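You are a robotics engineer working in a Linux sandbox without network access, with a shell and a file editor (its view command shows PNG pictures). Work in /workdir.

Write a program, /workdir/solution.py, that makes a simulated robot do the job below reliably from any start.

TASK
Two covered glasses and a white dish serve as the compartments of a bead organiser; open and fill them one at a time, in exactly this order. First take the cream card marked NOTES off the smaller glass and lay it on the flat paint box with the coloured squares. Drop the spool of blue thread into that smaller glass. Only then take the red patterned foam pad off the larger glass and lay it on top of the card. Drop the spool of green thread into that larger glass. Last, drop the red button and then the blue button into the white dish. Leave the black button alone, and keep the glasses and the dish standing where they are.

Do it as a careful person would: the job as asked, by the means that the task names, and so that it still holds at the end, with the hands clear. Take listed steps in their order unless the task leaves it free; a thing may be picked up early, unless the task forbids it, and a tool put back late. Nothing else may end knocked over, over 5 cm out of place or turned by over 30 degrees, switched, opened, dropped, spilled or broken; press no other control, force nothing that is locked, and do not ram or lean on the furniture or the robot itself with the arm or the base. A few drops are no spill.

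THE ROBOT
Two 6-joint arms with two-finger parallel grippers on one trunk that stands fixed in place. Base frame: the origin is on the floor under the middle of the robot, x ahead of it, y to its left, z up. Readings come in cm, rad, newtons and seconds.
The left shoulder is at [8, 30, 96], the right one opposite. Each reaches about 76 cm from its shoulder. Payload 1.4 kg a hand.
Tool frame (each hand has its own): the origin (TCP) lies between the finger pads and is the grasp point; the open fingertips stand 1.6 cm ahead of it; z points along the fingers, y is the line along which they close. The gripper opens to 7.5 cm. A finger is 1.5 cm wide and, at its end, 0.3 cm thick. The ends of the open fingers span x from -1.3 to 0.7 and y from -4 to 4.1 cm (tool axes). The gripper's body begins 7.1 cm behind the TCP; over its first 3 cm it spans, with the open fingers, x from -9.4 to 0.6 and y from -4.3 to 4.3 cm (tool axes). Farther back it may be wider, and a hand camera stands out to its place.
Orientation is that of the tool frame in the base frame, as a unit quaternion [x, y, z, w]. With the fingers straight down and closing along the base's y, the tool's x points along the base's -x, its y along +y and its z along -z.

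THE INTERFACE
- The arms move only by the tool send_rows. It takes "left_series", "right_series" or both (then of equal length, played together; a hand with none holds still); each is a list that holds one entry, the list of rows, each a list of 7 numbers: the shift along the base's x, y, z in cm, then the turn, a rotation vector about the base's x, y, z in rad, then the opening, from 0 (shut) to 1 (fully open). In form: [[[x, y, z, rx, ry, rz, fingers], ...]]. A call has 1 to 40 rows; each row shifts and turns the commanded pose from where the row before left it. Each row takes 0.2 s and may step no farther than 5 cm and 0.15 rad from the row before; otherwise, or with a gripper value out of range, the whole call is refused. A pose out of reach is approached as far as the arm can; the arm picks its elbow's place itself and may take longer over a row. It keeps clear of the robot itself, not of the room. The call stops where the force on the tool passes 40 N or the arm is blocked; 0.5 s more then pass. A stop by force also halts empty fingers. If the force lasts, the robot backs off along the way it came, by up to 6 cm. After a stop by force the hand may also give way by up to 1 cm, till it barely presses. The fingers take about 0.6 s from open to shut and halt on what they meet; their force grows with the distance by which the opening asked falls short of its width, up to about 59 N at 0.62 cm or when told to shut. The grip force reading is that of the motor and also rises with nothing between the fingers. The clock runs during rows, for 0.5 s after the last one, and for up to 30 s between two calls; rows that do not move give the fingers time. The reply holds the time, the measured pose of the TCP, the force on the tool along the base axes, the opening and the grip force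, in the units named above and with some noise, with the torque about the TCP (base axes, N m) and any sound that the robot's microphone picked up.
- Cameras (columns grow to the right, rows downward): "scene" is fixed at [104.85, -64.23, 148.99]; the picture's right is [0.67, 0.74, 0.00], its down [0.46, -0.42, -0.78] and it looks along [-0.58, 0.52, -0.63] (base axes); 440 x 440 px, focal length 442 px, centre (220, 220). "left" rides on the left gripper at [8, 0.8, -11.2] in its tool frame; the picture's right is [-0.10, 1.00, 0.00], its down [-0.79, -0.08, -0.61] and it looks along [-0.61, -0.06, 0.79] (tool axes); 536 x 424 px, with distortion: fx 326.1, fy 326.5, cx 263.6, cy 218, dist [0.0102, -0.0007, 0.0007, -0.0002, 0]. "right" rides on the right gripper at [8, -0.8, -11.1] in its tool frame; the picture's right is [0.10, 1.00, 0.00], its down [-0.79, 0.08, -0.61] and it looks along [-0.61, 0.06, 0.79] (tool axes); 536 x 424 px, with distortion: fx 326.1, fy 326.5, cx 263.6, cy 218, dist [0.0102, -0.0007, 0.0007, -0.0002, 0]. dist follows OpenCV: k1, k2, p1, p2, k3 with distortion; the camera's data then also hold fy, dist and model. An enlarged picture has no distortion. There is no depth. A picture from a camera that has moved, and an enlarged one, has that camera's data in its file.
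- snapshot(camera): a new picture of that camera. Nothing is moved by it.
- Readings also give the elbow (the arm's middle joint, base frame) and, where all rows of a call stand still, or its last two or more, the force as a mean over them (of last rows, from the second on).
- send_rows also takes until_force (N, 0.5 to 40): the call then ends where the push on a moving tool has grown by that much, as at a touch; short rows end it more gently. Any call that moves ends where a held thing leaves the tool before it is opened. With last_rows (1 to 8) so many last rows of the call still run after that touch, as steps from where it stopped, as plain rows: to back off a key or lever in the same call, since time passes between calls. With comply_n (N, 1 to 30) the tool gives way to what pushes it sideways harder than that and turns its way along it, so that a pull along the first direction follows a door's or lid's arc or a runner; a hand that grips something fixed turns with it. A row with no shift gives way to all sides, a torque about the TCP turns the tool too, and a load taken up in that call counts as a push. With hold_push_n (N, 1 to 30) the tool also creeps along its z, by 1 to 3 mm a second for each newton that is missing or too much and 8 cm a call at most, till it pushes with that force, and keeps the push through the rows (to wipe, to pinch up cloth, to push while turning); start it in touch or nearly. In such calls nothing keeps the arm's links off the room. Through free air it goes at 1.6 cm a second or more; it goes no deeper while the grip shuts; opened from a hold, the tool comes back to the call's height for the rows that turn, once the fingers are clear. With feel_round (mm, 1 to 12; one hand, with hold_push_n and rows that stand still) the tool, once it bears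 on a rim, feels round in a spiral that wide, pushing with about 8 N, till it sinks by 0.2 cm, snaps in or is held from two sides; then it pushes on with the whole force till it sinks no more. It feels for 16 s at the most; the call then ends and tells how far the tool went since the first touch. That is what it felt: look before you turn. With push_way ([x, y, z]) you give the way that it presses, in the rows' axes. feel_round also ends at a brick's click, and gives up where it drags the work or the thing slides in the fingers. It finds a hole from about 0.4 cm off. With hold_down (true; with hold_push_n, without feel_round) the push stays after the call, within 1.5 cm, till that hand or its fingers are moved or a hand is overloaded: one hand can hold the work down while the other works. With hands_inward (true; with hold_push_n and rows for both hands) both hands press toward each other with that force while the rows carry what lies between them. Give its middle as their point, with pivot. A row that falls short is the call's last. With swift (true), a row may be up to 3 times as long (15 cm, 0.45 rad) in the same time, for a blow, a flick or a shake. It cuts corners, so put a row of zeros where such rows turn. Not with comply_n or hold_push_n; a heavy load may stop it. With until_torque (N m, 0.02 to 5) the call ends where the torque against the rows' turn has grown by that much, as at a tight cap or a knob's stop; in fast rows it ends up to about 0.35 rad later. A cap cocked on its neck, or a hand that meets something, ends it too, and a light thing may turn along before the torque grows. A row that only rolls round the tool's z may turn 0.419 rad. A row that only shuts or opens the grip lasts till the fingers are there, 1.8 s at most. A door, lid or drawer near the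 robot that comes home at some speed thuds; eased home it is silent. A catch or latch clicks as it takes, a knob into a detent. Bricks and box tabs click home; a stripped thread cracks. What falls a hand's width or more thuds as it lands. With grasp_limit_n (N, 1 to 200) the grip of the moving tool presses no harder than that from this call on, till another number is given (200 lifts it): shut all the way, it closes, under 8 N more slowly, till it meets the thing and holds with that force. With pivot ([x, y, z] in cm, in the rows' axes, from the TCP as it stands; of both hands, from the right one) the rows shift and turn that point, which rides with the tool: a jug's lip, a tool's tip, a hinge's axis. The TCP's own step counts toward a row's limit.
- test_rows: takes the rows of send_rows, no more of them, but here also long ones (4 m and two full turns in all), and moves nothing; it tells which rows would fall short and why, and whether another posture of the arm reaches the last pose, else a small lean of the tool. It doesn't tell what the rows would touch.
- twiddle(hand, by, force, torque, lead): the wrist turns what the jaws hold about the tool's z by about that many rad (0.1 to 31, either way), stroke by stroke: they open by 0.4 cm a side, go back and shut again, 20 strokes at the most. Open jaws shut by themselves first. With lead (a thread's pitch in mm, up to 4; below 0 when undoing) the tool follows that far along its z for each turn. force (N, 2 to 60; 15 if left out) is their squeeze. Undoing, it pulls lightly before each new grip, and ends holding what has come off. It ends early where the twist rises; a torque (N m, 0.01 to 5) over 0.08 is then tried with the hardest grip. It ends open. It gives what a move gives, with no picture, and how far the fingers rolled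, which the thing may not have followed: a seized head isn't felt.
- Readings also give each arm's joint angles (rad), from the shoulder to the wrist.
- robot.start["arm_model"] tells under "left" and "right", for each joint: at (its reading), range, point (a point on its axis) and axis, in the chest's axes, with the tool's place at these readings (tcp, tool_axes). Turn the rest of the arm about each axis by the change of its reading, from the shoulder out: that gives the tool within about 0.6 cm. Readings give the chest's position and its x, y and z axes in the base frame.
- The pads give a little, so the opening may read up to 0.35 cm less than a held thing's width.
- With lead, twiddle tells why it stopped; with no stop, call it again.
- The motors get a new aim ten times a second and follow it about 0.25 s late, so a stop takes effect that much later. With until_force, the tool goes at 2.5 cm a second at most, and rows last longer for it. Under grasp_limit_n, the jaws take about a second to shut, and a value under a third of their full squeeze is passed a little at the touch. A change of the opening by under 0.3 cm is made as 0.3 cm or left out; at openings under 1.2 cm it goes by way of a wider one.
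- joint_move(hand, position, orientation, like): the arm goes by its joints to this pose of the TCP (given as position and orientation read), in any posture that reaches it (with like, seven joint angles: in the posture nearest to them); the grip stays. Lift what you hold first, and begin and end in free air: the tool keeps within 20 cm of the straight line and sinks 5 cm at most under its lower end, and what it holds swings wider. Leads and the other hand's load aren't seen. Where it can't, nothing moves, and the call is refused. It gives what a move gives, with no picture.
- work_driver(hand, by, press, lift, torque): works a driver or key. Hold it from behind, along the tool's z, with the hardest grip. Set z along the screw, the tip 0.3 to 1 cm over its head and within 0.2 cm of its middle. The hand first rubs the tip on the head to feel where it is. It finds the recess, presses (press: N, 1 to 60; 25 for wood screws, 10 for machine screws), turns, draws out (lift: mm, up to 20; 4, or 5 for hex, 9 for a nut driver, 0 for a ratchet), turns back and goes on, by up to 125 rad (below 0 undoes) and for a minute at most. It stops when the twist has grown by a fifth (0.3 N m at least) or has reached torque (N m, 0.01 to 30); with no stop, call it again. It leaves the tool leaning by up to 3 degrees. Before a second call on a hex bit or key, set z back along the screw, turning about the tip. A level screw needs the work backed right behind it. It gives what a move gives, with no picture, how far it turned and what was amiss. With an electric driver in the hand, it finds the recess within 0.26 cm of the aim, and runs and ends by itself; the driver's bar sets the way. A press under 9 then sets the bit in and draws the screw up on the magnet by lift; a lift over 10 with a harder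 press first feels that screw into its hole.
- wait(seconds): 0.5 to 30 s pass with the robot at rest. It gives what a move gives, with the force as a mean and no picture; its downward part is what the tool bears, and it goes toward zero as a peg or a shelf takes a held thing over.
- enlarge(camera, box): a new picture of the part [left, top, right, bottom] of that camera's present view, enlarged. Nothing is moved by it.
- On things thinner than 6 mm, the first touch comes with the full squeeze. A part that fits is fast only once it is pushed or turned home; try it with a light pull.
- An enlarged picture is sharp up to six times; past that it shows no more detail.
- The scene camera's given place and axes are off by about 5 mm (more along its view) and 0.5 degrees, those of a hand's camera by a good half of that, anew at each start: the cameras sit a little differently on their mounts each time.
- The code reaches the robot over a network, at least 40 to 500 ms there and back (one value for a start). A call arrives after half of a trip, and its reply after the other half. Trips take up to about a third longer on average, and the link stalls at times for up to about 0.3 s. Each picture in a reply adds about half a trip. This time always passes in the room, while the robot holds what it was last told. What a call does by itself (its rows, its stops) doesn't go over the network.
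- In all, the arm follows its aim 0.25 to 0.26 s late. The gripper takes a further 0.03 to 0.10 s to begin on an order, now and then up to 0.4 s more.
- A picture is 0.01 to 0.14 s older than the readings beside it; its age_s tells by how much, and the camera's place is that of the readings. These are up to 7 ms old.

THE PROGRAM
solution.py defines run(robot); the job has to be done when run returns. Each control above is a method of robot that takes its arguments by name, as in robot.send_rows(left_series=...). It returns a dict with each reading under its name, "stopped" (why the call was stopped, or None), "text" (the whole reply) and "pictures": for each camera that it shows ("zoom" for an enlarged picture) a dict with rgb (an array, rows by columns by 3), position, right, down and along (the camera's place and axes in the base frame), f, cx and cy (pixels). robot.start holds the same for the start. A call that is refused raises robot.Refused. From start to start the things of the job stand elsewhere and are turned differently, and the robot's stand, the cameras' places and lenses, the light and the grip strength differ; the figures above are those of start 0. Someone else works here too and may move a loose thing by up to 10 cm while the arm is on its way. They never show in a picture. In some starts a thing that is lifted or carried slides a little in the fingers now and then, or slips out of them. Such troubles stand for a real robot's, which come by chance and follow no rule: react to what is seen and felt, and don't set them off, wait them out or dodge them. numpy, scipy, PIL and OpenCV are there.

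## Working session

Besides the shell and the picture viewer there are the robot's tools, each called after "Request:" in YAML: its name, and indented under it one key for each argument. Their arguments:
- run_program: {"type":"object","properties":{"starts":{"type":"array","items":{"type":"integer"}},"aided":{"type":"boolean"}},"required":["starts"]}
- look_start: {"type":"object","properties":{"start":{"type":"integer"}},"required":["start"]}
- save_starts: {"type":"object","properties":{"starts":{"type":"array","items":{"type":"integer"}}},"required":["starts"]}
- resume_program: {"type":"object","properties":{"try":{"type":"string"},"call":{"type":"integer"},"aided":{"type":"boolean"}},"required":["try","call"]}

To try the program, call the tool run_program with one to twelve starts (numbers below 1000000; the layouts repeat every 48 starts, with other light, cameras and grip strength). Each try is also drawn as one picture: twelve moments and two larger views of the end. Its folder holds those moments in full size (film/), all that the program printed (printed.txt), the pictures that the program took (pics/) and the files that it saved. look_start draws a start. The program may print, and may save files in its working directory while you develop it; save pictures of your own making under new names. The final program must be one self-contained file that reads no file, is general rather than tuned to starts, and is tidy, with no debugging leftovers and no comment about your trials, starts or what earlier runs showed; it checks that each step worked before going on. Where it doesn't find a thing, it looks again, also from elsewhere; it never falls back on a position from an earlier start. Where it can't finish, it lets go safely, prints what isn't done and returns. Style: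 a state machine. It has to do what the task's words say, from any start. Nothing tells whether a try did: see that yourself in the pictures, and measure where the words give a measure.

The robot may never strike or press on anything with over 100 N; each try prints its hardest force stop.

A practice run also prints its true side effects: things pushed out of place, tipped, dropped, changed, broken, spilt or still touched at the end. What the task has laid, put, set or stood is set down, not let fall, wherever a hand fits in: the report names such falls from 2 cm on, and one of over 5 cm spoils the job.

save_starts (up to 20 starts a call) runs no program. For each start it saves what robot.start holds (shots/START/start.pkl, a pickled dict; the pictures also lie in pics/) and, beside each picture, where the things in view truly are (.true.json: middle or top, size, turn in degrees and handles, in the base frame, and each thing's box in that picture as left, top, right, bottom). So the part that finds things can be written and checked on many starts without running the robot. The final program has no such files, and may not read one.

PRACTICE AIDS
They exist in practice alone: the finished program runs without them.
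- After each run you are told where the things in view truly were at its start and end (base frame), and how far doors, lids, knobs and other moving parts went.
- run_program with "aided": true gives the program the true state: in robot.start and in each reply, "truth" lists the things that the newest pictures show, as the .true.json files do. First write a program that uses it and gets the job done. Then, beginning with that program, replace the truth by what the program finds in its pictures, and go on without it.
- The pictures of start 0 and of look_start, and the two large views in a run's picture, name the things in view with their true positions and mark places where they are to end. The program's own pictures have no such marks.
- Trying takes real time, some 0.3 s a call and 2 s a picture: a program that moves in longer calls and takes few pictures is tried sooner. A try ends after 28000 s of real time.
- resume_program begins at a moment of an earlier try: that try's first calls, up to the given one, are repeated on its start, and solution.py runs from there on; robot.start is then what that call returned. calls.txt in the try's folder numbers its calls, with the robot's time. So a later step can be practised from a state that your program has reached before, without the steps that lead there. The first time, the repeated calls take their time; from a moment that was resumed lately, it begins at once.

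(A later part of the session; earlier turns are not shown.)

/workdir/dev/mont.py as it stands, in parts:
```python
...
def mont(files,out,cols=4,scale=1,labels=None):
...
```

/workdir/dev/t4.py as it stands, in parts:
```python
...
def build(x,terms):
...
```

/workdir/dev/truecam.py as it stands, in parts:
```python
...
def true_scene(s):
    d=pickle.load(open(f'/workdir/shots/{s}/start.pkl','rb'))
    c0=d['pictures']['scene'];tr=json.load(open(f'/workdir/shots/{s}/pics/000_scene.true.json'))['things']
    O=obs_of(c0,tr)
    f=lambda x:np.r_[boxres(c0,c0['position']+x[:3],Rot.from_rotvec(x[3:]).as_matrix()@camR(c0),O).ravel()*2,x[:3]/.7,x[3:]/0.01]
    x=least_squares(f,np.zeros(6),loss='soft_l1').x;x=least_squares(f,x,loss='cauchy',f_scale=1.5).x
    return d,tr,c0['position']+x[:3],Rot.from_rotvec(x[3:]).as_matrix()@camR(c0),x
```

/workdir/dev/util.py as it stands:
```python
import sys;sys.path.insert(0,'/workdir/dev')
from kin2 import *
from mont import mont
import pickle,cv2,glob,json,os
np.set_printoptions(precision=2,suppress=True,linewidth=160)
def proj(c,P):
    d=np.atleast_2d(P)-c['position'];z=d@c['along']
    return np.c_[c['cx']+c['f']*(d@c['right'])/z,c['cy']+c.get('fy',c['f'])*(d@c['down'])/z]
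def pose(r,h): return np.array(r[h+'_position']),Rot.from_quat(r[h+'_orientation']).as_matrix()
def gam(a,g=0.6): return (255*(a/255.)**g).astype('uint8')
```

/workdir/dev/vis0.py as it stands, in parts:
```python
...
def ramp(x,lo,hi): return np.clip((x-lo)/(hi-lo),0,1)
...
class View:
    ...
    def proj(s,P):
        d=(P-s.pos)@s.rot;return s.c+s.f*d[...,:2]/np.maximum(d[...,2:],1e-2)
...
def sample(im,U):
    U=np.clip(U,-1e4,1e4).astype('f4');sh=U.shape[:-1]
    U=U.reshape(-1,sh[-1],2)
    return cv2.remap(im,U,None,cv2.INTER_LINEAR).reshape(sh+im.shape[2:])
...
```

View /workdir/pics/a.png

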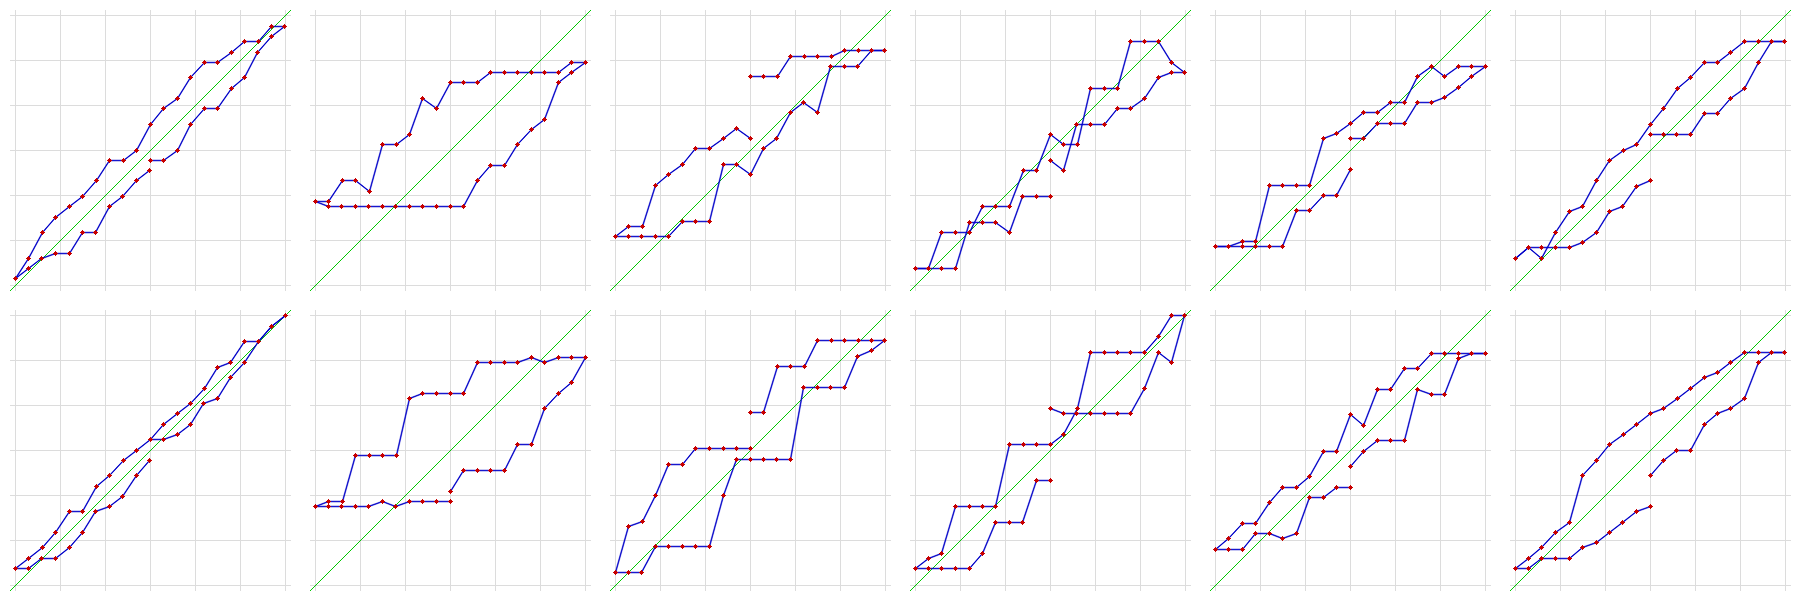

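View /workdir/pics/b.png

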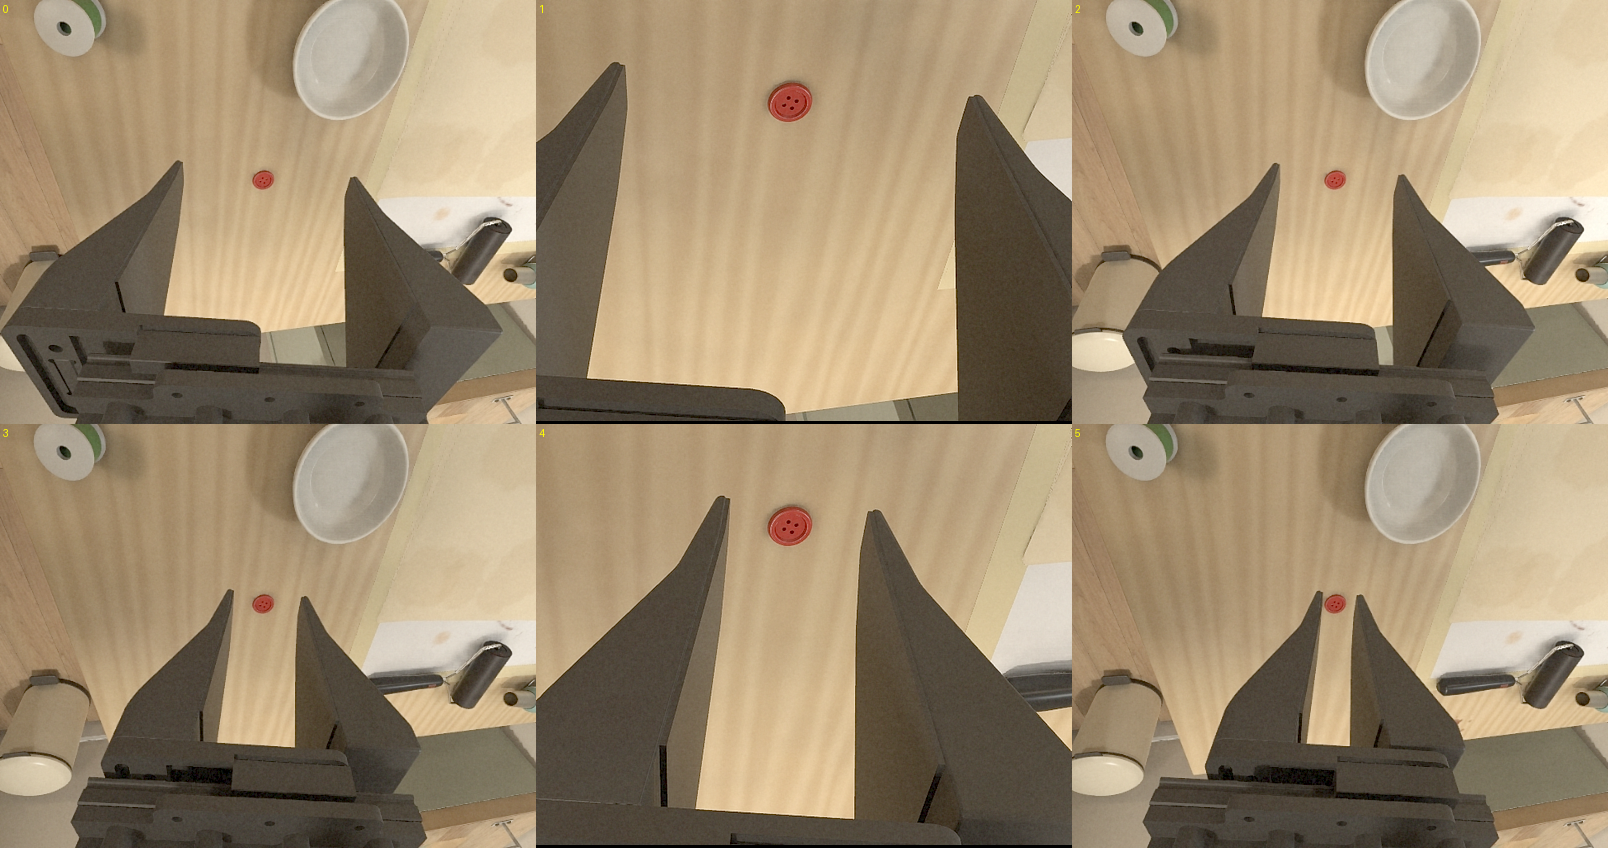

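```bash
cd /workdir && cat > dev/t5.py <<'E'
from vis0 import *
MOUNT={'left':(np.array([8.08,.845,-11.145]),np.array([-.0973,.9953,0]),np.array([-.6093,-.0595,.7907])),'right':(np.array([7.98,-.813,-11.10]),np.array([.0975,.9952,0]),np.array([-.6095,.0599,.7905]))}
acc=np.zeros((2,4,400,480));n=0
for s in range(59):
    if s==29: continue
    d=pickle.load(open(f'/workdir/shots/{s}/start.pkl','rb'));n+=1
    for hi,h in enumerate(('left','right')):
        c=d['pictures'][h];p,r,a=MOUNT[h];v=View(c,p,Rot.from_matrix(np.c_[r,np.cross(a,r),a]).as_matrix())
        g=v.img[...,0]-v.img[...,2];dark=(g<14).astype('f4')
        A,Z=np.meshgrid(np.arange(480)/40,3-np.arange(400)/40)
        for k,sg in enumerate((1,-1)):
            acc[0,2*hi+k]+=sample(dark,v.proj(np.dstack([2-A,0*A+sg*3.75,Z])))
            acc[1,2*hi+k]+=sample(dark,v.proj(np.dstack([0*A+.7,sg*(1.75+A),Z])))
ims=[]
for a in acc.reshape(8,400,480)/n:
    im=np.dstack([255-a*200]*3).astype('u1');im[abs(a-.5)<.04]=(255,0,0);im[::40,::3]=(0,0,255);im[::3,::40]=(0,0,255);im[120]=(0,150,0);im[:,80]=(0,150,0);ims.append(im[:,:400])
mont(ims,'/workdir/pics/a.png',4)
E
python3 dev/t5.py
```

```text
(no output)
```

View /workdir/pics/a.png

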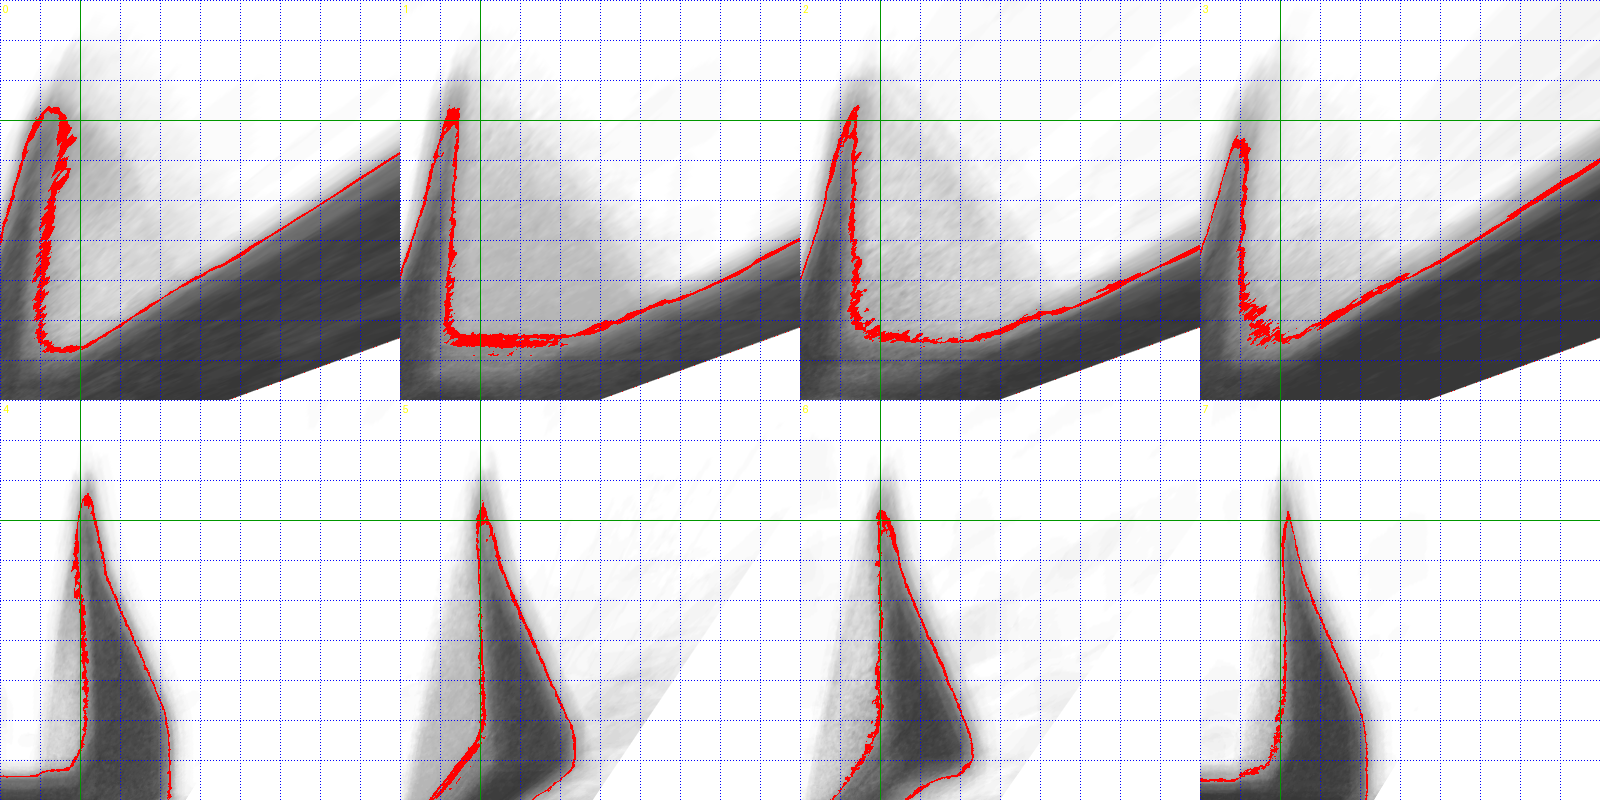

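```bash
cd /workdir && cat > dev/t5.py <<'E'
from vis0 import *
MOUNT={'left':(np.array([8.08,.845,-11.145]),np.array([-.0973,.9953,0]),np.array([-.6093,-.0595,.7907])),'right':(np.array([7.98,-.813,-11.10]),np.array([.0975,.9952,0]),np.array([-.6095,.0599,.7905]))}
ims=[];AV={}
for hi,h in enumerate(('left','right')):
    p,r,a=MOUNT[h];Vs=[];TP=[]
    for s in range(59):
        if s==29: continue
        d=pickle.load(open(f'/workdir/shots/{s}/start.pkl','rb'))
        c=d['pictures'][h];v=View(c,p,Rot.from_matrix(np.c_[r,np.cross(a,r),a]).as_matrix())
        g=v.img[...,0];tips=[];m=np.zeros(g.shape,'f4')
        for sg in(-1,1):
            u=v.proj(np.array([.7,sg*3.85,1.6])).astype(int);w=g[u[1]-25:u[1]+45,u[0]-30:u[0]+30]
            lo,hi_=np.percentile(w,8),np.percentile(w,65);b=(w<(lo+hi_)/2).astype('u1')
            n,lab,st,_=cv2.connectedComponentsWithStats(b);k=1+st[1:,4].argmax();yy,xx=np.nonzero(lab==k);t=yy<yy.min()+3
            tips.append([xx[t].mean()+u[0]-30,yy.min()+u[1]-25]);ok=yy.min()>0 and 500<st[k,4]<1500
            sl=slice(0,264) if sg<0 else slice(264,None);m[:,sl]=ramp(g,hi_,lo)[:,sl]
            if not ok: break
        else: Vs.append(m);TP.append(tips)
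    TP=np.array(TP);med=TP.mean(0);print(h,len(TP),med,TP.std(0),v.proj(np.array([[.7,-3.85,1.6],[.7,3.85,1.6]])),np.diff(TP,axis=1).std(0))
    A=[]
    for m,t in zip(Vs,TP):
        z=complex(*(med[1]-med[0]))/complex(*(t[1]-t[0]));M=np.array([[z.real,-z.imag],[z.imag,z.real]]);A.append(cv2.warpAffine(m,np.c_[M,med[0]-M@t[0]],(536,424)))
    dark=np.median(A,0)
    A,Z=np.meshgrid(np.arange(400)/40,3-np.arange(400)/40)
    for sg in(1,-1):
        for a in(sample(dark,v.proj(np.dstack([2-A,0*A+sg*3.75,Z]))),sample(dark,v.proj(np.dstack([0*A+.7,sg*(1.75+A),Z])))):
            im=np.dstack([255-a*200]*3).astype('u1');im[abs(a-.5)<.04]=(255,0,0);im[::40,::3]=(0,0,255);im[::3,::40]=(0,0,255);im[120]=(0,150,0);im[:,80]=(0,150,0);ims.append(im)
mont(ims,'/workdir/pics/a.png',4)
E
python3 dev/t5.py
```

```text
left 49 [[176.08 183.92]
 [350.83 166.2 ]] [[4.19 3.61]
 [6.4  7.56]] [[176.27 181.64]
 [347.11 167.07]] [[6.26 6.99]]
right 56 [[175.57 168.39]
 [350.93 183.11]] [[4.76 4.37]
 [5.54 4.47]] [[177.93 165.38]
 [349.94 180.13]] [[6.76 1.77]]
```

View /workdir/pics/a.png

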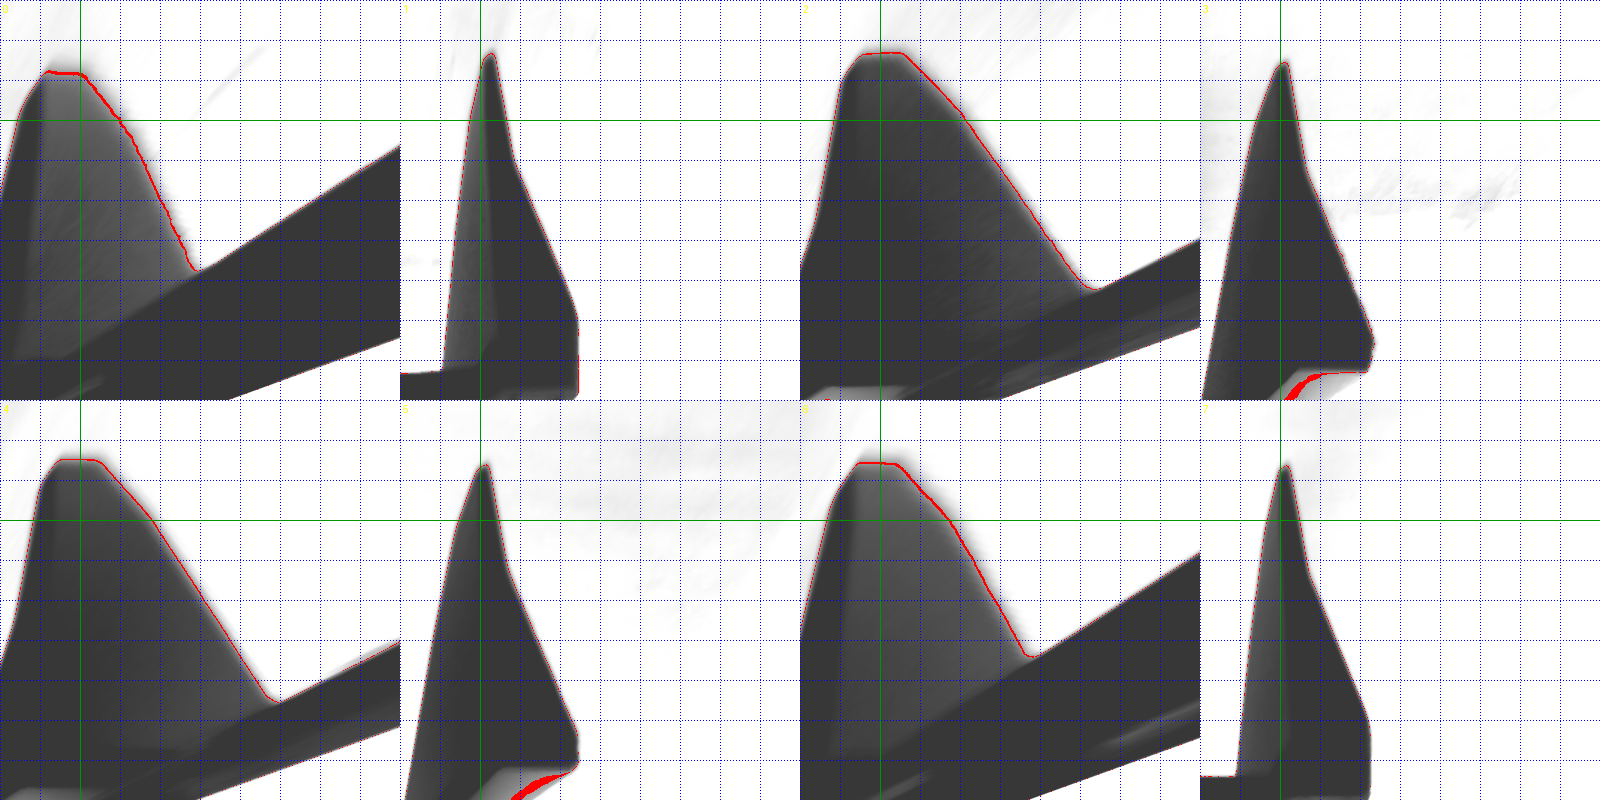

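```bash
cd /workdir
python3 - <<'E'
import sys;sys.path.insert(0,'dev')
from truecam import *
d,tr,pos,R,x=true_scene(0);c=d['pictures']['scene']
def back(u,z):
    r=R@np.r_[(np.array(u)/3-220)/c['f'],1];return pos+r*(z-pos[2])/r[2]
for z in (89.3,): print([back(u,z) for u in [(103,652),(848,325),(740,262)]], back((120,708),85),back((847,372),85))
E
mkdir -p dev/src && cat > dev/src/1_geometry.py <<'E'
"""Bead organiser: uncover two glasses, drop a spool into each and two buttons into a dish.

The arms' readings are off by degrees, so the program keeps one least-squares model of the
joints, the cameras and the things on the table, and refits it with every picture. A state
machine takes each step of the job through locate, approach, grasp, carry, release and verify.
Lengths are in cm, angles in rad, and poses in the base frame unless they are called local.
"""
import enum
import functools
from dataclasses import dataclass, field

import cv2
import numpy as np
from scipy.spatial.transform import Rotation

HANDS = ("left", "right")
TABLE = 80.0
WORK_MIDDLE = np.array([52.0, 10.0])
WORK_HALF = np.array([24.0, 76.0])
UP = np.array([0.0, 0.0, 1.0])


# ---------------------------------------------------------------------------------------------
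# Geometry
# ---------------------------------------------------------------------------------------------

def turn(axis, angle):
    """Rotation matrices about the x (0), y (1) or z (2) axis."""
    angle = np.asarray(angle, float)
    i, j = (axis + 1) % 3, (axis + 2) % 3
    rot = np.zeros(angle.shape + (3, 3))
    rot[..., axis, axis] = 1
    rot[..., i, i] = rot[..., j, j] = np.cos(angle)
    rot[..., j, i] = np.sin(angle)
    rot[..., i, j] = -np.sin(angle)
    return rot


def from_rotvec(vector):
    return Rotation.from_rotvec(vector).as_matrix()


def to_rotvec(rot):
    return Rotation.from_matrix(rot).as_rotvec()


def from_axes(*axes):
    return Rotation.from_matrix(np.column_stack(axes)).as_matrix()


def inverse(rot):
    return np.swapaxes(rot, -1, -2)


def rotate(rot, vectors):
    """Each vector turned by its own rotation."""
    return (rot @ np.asarray(vectors, float)[..., None])[..., 0]


def place(pos, rot, points):
    """The same local points at each of the poses."""
    return pos[..., None, :] + points @ inverse(rot)


def length(vectors):
    return np.linalg.norm(vectors, axis=-1)


def unit(vectors):
    return vectors / (length(vectors)[..., None] + 1e-12)


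def ramp(value, zero, one):
    return np.clip((value - zero) / (one - zero), 0, 1)


def combinations(*choices):
    return [axis.ravel() for axis in np.meshgrid(*choices, indexing="ij")]


def at_height(points, z):
    return np.column_stack([points, np.broadcast_to(z, len(points))])


def patch(half_x, half_y, count_x, count_y):
    return np.column_stack(combinations(np.linspace(-half_x, half_x, count_x),
                                        np.linspace(-half_y, half_y, count_y)))


def circle(radius, count):
    """Points on a circle, and their outward normals."""
    angles = np.arange(count) * 2 * np.pi / count
    normals = np.column_stack([np.cos(angles), np.sin(angles)])
    return radius * normals, normals


def rectangle(half_x, half_y, step, corner=0.4):
    """Points on a rectangle's sides, short of its corners, and their outward normals."""
    points, normals = [], []
    for nx, ny in ((1, 0), (0, 1), (-1, 0), (0, -1)):
        out, side = (half_x, half_y) if nx else (half_y, half_x)
        for along in np.linspace(corner - side, side - corner, max(2, round(2 * side / step))):
            points.append((nx * out - ny * along, ny * out + nx * along))
            normals.append((nx, ny))
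    return np.array(points), np.array(normals, float)


# ---------------------------------------------------------------------------------------------
# The arms' build
# ---------------------------------------------------------------------------------------------

SHOULDER = np.array([2.0, 0.0, 0.0])
UPPER_ARM = np.array([0.0, 0.0, 26.4])
FOREARM = np.array([24.5, 0.0, 6.0])
WRIST = np.array([7.4, 0.0, 0.0])
WRIST_TO_TCP = np.array([4.4, 0.0, 16.63])
TOOL_AHEAD = turn(1, np.pi / 2)
TOOL_DOWN = turn(1, np.pi)
JOINT_LOW = np.array([-1.7, -1.0, -1.08, -1.47, -1.33, -1.98])
JOINT_HIGH = np.array([1.7, 1.95, 1.36, 1.47, 1.33, 1.98])
USUAL_POSTURE = np.array([0.0, 0.4, 0.0, 1.0, 0.0, 0.0])
FULL_GAP = 7.5
TIP = 1.58

# A finger's sections along the tool's z: (z, least x, thickness). Its straight edge is at x = 0.7.
FINGER_SECTIONS = np.array([(TIP, -0.7, 0.28), (0.8, -1.3, 0.38), (0.0, -2.0, 0.5),
                            (-0.6, -2.6, 0.6), (-1.2, -3.2, 0.72), (-2.0, -4.0, 1.05),
                            (-2.8, -4.9, 1.4), (-3.8, -6.3, 1.8), (-5.0, -9.4, 2.35),
                            (-6.4, -9.4, 2.35)])


def linkage(base, posture):
    """The TCP's pose, and a point on each joint's axis with that axis, for any postures."""
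    q = np.moveaxis(np.asarray(posture, float), -1, 0)
    plane = turn(2, q[0])
    shoulder = base + plane @ SHOULDER
    elbow = shoulder + plane @ turn(1, q[1]) @ UPPER_ARM
    wrist = elbow + plane @ turn(1, q[1] + q[2]) @ FOREARM
    pitched = plane @ turn(1, q[1] + q[2] + q[3])
    hub = wrist + pitched @ WRIST
    swung = pitched @ turn(2, q[4])
    rot = swung @ turn(0, q[5]) @ TOOL_AHEAD
    points = np.stack([base + 0 * hub, shoulder, elbow, wrist, hub, hub], -2)
    axes = np.stack([plane[..., 2]] + [plane[..., 1]] * 3 + [pitched[..., 2], swung[..., 0]], -2)
    return hub + rot @ WRIST_TO_TCP, rot, points, axes


def solve_posture(base, pos, rot):
    """The elbow-up joint angles for any TCP poses; NaN where a pose is too far away."""
    hub = pos - rot @ WRIST_TO_TCP - base
    heading = np.arctan2(hub[..., 1], hub[..., 0])
    local = turn(2, -heading) @ rot @ TOOL_AHEAD.T
    swing = np.arcsin(np.clip(local[..., 1, 0], -1, 1))
    pitch = np.arctan2(-local[..., 2, 0], local[..., 0, 0])
    roll = np.arctan2(-local[..., 1, 2], local[..., 1, 1])
    out = length(hub[..., :2]) - SHOULDER[0] - WRIST[0] * np.cos(pitch)
    up = hub[..., 2] + WRIST[0] * np.sin(pitch)
    span, upper, fore = np.hypot(out, up), length(UPPER_ARM), length(FOREARM)
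    with np.errstate(invalid="ignore"):
        at_shoulder = np.arccos((span ** 2 + upper ** 2 - fore ** 2) / (2 * span * upper))
        at_elbow = np.arccos((span ** 2 - upper ** 2 - fore ** 2) / (2 * upper * fore))
    shoulder = np.arctan2(out, up) - at_shoulder
    elbow = at_elbow - np.arctan2(FOREARM[0], FOREARM[2])
    return np.stack([heading, shoulder, elbow, pitch - shoulder - elbow, swing, roll], -1)


def finger_points(gap, side):
    """Points on one finger's surface, in the tool frame."""
    return np.array([(x, side * (gap / 2 + depth), z)
                     for z, least, thickness in FINGER_SECTIONS
                     for x in np.linspace(least, 0.7, 3 + int(-least / 2.5))
                     for depth in (0.0, thickness)])


SLIDE_POINTS = np.vstack([at_height(rectangle(5.05, 4.3, 2.2, 0.0)[0] - [4.35, 0], z)
                          for z in (-5.6, -8.3)])
HAND_BALLS = np.array([(-4.4, 0, z, 3.1) for z in (-10.0, -12.5, -15.0, -17.5)]
                      + [(-8.0, 0, -9.5, 1.8), (1.0, 0, -11.3, 1.4), (3.3, 0, -11.5, 1.5),
                         (5.6, 0, -11.7, 1.6), (8.6, 0, -12.0, 2.4)])


@functools.lru_cache(maxsize=None)
def hand_balls(gap):
    """Balls (x, y, z, radius) in the tool frame that outline the hand; the camera's is last."""
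    points = np.vstack([finger_points(gap, -1), finger_points(gap, 1), SLIDE_POINTS])
    return np.vstack([at_height(points, 0.0), HAND_BALLS])


def link_balls(points, axes):
    """Centres and radii of balls that outline the forearm, the wrist and the upper arm."""
    shoulder, elbow, wrist, hub = (points[..., i, :] for i in (1, 2, 3, 4))
    motor = axes[..., 4, :]
    centres = [wrist + share * (elbow - wrist) for share in np.linspace(0, 1, 7)]
    centres += [hub + 4.5 * motor, hub + 7.0 * motor, (hub + wrist) / 2 + 3.5 * motor]
    centres += [elbow + share * (shoulder - elbow) for share in (0.0, 0.2, 0.4, 0.6)]
    return np.stack(centres, -2), np.array([3.9] * 7 + [3.5] * 3 + [6.0, 4.5, 4.5, 4.5])
E
```

```text
[array([ 21.88, -44.44,  89.3 ]), array([21.09, 37.16, 89.3 ]), array([ 1.48, 40.59, 89.3 ])] [ 23.16 -44.88  85.  ] [22.73 35.73 85.  ]
```

```bash
cd /workdir && ls -R dev | head -50 && cat dev/src/1_geometry.py
```

```text
dev:
e1.py
e2.py
e3.py
explib.py
kin.py
kin2.py
mont.py
poses.pkl
sight.pkl
src
t1.py
t2.py
t3.py
t4.py
t5.py
tab.py
truecam.py
util.py
vis0.py

dev/src:
1_geometry.py
"""Bead organiser: uncover two glasses, drop a spool into each and two buttons into a dish.

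The arms' readings are off by degrees, so the program keeps one least-squares model of the
joints, the cameras and the things on the table, and refits it with every picture. A state
machine takes each step of the job through locate, approach, grasp, carry, release and verify.
Lengths are in cm, angles in rad, and poses in the base frame unless they are called local.
"""
import enum
import functools
from dataclasses import dataclass, field

import cv2
import numpy as np
from scipy.spatial.transform import Rotation

HANDS = ("left", "right")
TABLE = 80.0
WORK_MIDDLE = np.array([52.0, 10.0])
WORK_HALF = np.array([24.0, 76.0])
UP = np.array([0.0, 0.0, 1.0])


# ---------------------------------------------------------------------------------------------
# Geometry
# ---------------------------------------------------------------------------------------------

def turn(axis, angle):
    """Rotation matrices about the x (0), y (1) or z (2) axis."""
    angle = np.asarray(angle, float)
    i, j = (axis + 1) % 3, (axis + 2) % 3
    rot = np.zeros(angle.shape + (3, 3))
    rot[..., axis, axis] = 1
    rot[..., i, i] = rot[..., j, j] = np.cos(angle)
    rot[..., j, i] = np.sin(angle)
    rot[..., i, j] = -np.sin(angle)
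    return rot


def from_rotvec(vector):
    return Rotation.from_rotvec(vector).as_matrix()


def to_rotvec(rot):
    return Rotation.from_matrix(rot).as_rotvec()


def from_axes(*axes):
    return Rotation.from_matrix(np.column_stack(axes)).as_matrix()


def inverse(rot):
    return np.swapaxes(rot, -1, -2)


def rotate(rot, vectors):
    """Each vector turned by its own rotation."""
    return (rot @ np.asarray(vectors, float)[..., None])[..., 0]


def place(pos, rot, points):
    """The same local points at each of the poses."""
    return pos[..., None, :] + points @ inverse(rot)


def length(vectors):
    return np.linalg.norm(vectors, axis=-1)


def unit(vectors):
    return vectors / (length(vectors)[..., None] + 1e-12)


def ramp(value, zero, one):
    return np.clip((value - zero) / (one - zero), 0, 1)


def combinations(*choices):
    return [axis.ravel() for axis in np.meshgrid(*choices, indexing="ij")]


def at_height(points, z):
    return np.column_stack([points, np.broadcast_to(z, len(points))])


def patch(half_x, half_y, count_x, count_y):
    return np.column_stack(combinations(np.linspace(-half_x, half_x, count_x),
                                        np.linspace(-half_y, half_y, count_y)))


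def circle(radius, count):
    """Points on a circle, and their outward normals."""
    angles = np.arange(count) * 2 * np.pi / count
    normals = np.column_stack([np.cos(angles), np.sin(angles)])
    return radius * normals, normals


def rectangle(half_x, half_y, step, corner=0.4):
    """Points on a rectangle's sides, short of its corners, and their outward normals."""
    points, normals = [], []
    for nx, ny in ((1, 0), (0, 1), (-1, 0), (0, -1)):
        out, side = (half_x, half_y) if nx else (half_y, half_x)
        for along in np.linspace(corner - side, side - corner, max(2, round(2 * side / step))):
            points.append((nx * out - ny * along, ny * out + nx * along))
            normals.append((nx, ny))
    return np.array(points), np.array(normals, float)


# ---------------------------------------------------------------------------------------------
# The arms' build
# ---------------------------------------------------------------------------------------------

SHOULDER = np.array([2.0, 0.0, 0.0])
UPPER_ARM = np.array([0.0, 0.0, 26.4])
FOREARM = np.array([24.5, 0.0, 6.0])
WRIST = np.array([7.4, 0.0, 0.0])
WRIST_TO_TCP = np.array([4.4, 0.0, 16.63])
TOOL_AHEAD = turn(1, np.pi / 2)
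TOOL_DOWN = turn(1, np.pi)
JOINT_LOW = np.array([-1.7, -1.0, -1.08, -1.47, -1.33, -1.98])
JOINT_HIGH = np.array([1.7, 1.95, 1.36, 1.47, 1.33, 1.98])
USUAL_POSTURE = np.array([0.0, 0.4, 0.0, 1.0, 0.0, 0.0])
FULL_GAP = 7.5
TIP = 1.58

# A finger's sections along the tool's z: (z, least x, thickness). Its straight edge is at x = 0.7.
FINGER_SECTIONS = np.array([(TIP, -0.7, 0.28), (0.8, -1.3, 0.38), (0.0, -2.0, 0.5),
                            (-0.6, -2.6, 0.6), (-1.2, -3.2, 0.72), (-2.0, -4.0, 1.05),
                            (-2.8, -4.9, 1.4), (-3.8, -6.3, 1.8), (-5.0, -9.4, 2.35),
                            (-6.4, -9.4, 2.35)])


def linkage(base, posture):
    """The TCP's pose, and a point on each joint's axis with that axis, for any postures."""
    q = np.moveaxis(np.asarray(posture, float), -1, 0)
    plane = turn(2, q[0])
    shoulder = base + plane @ SHOULDER
    elbow = shoulder + plane @ turn(1, q[1]) @ UPPER_ARM
    wrist = elbow + plane @ turn(1, q[1] + q[2]) @ FOREARM
    pitched = plane @ turn(1, q[1] + q[2] + q[3])
    hub = wrist + pitched @ WRIST
    swung = pitched @ turn(2, q[4])
    rot = swung @ turn(0, q[5]) @ TOOL_AHEAD
    points = np.stack([base + 0 * hub, shoulder, elbow, wrist, hub, hub], -2)
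    axes = np.stack([plane[..., 2]] + [plane[..., 1]] * 3 + [pitched[..., 2], swung[..., 0]], -2)
    return hub + rot @ WRIST_TO_TCP, rot, points, axes


def solve_posture(base, pos, rot):
    """The elbow-up joint angles for any TCP poses; NaN where a pose is too far away."""
    hub = pos - rot @ WRIST_TO_TCP - base
    heading = np.arctan2(hub[..., 1], hub[..., 0])
    local = turn(2, -heading) @ rot @ TOOL_AHEAD.T
    swing = np.arcsin(np.clip(local[..., 1, 0], -1, 1))
    pitch = np.arctan2(-local[..., 2, 0], local[..., 0, 0])
    roll = np.arctan2(-local[..., 1, 2], local[..., 1, 1])
    out = length(hub[..., :2]) - SHOULDER[0] - WRIST[0] * np.cos(pitch)
    up = hub[..., 2] + WRIST[0] * np.sin(pitch)
    span, upper, fore = np.hypot(out, up), length(UPPER_ARM), length(FOREARM)
    with np.errstate(invalid="ignore"):
        at_shoulder = np.arccos((span ** 2 + upper ** 2 - fore ** 2) / (2 * span * upper))
        at_elbow = np.arccos((span ** 2 - upper ** 2 - fore ** 2) / (2 * upper * fore))
    shoulder = np.arctan2(out, up) - at_shoulder
    elbow = at_elbow - np.arctan2(FOREARM[0], FOREARM[2])
    return np.stack([heading, shoulder, elbow, pitch - shoulder - elbow, swing, roll], -1)


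def finger_points(gap, side):
    """Points on one finger's surface, in the tool frame."""
    return np.array([(x, side * (gap / 2 + depth), z)
                     for z, least, thickness in FINGER_SECTIONS
                     for x in np.linspace(least, 0.7, 3 + int(-least / 2.5))
                     for depth in (0.0, thickness)])


SLIDE_POINTS = np.vstack([at_height(rectangle(5.05, 4.3, 2.2, 0.0)[0] - [4.35, 0], z)
                          for z in (-5.6, -8.3)])
HAND_BALLS = np.array([(-4.4, 0, z, 3.1) for z in (-10.0, -12.5, -15.0, -17.5)]
                      + [(-8.0, 0, -9.5, 1.8), (1.0, 0, -11.3, 1.4), (3.3, 0, -11.5, 1.5),
                         (5.6, 0, -11.7, 1.6), (8.6, 0, -12.0, 2.4)])


@functools.lru_cache(maxsize=None)
def hand_balls(gap):
    """Balls (x, y, z, radius) in the tool frame that outline the hand; the camera's is last."""
    points = np.vstack([finger_points(gap, -1), finger_points(gap, 1), SLIDE_POINTS])
    return np.vstack([at_height(points, 0.0), HAND_BALLS])


def link_balls(points, axes):
    """Centres and radii of balls that outline the forearm, the wrist and the upper arm."""
    shoulder, elbow, wrist, hub = (points[..., i, :] for i in (1, 2, 3, 4))
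    motor = axes[..., 4, :]
    centres = [wrist + share * (elbow - wrist) for share in np.linspace(0, 1, 7)]
    centres += [hub + 4.5 * motor, hub + 7.0 * motor, (hub + wrist) / 2 + 3.5 * motor]
    centres += [elbow + share * (shoulder - elbow) for share in (0.0, 0.2, 0.4, 0.6)]
    return np.stack(centres, -2), np.array([3.9] * 7 + [3.5] * 3 + [6.0, 4.5, 4.5, 4.5])
```

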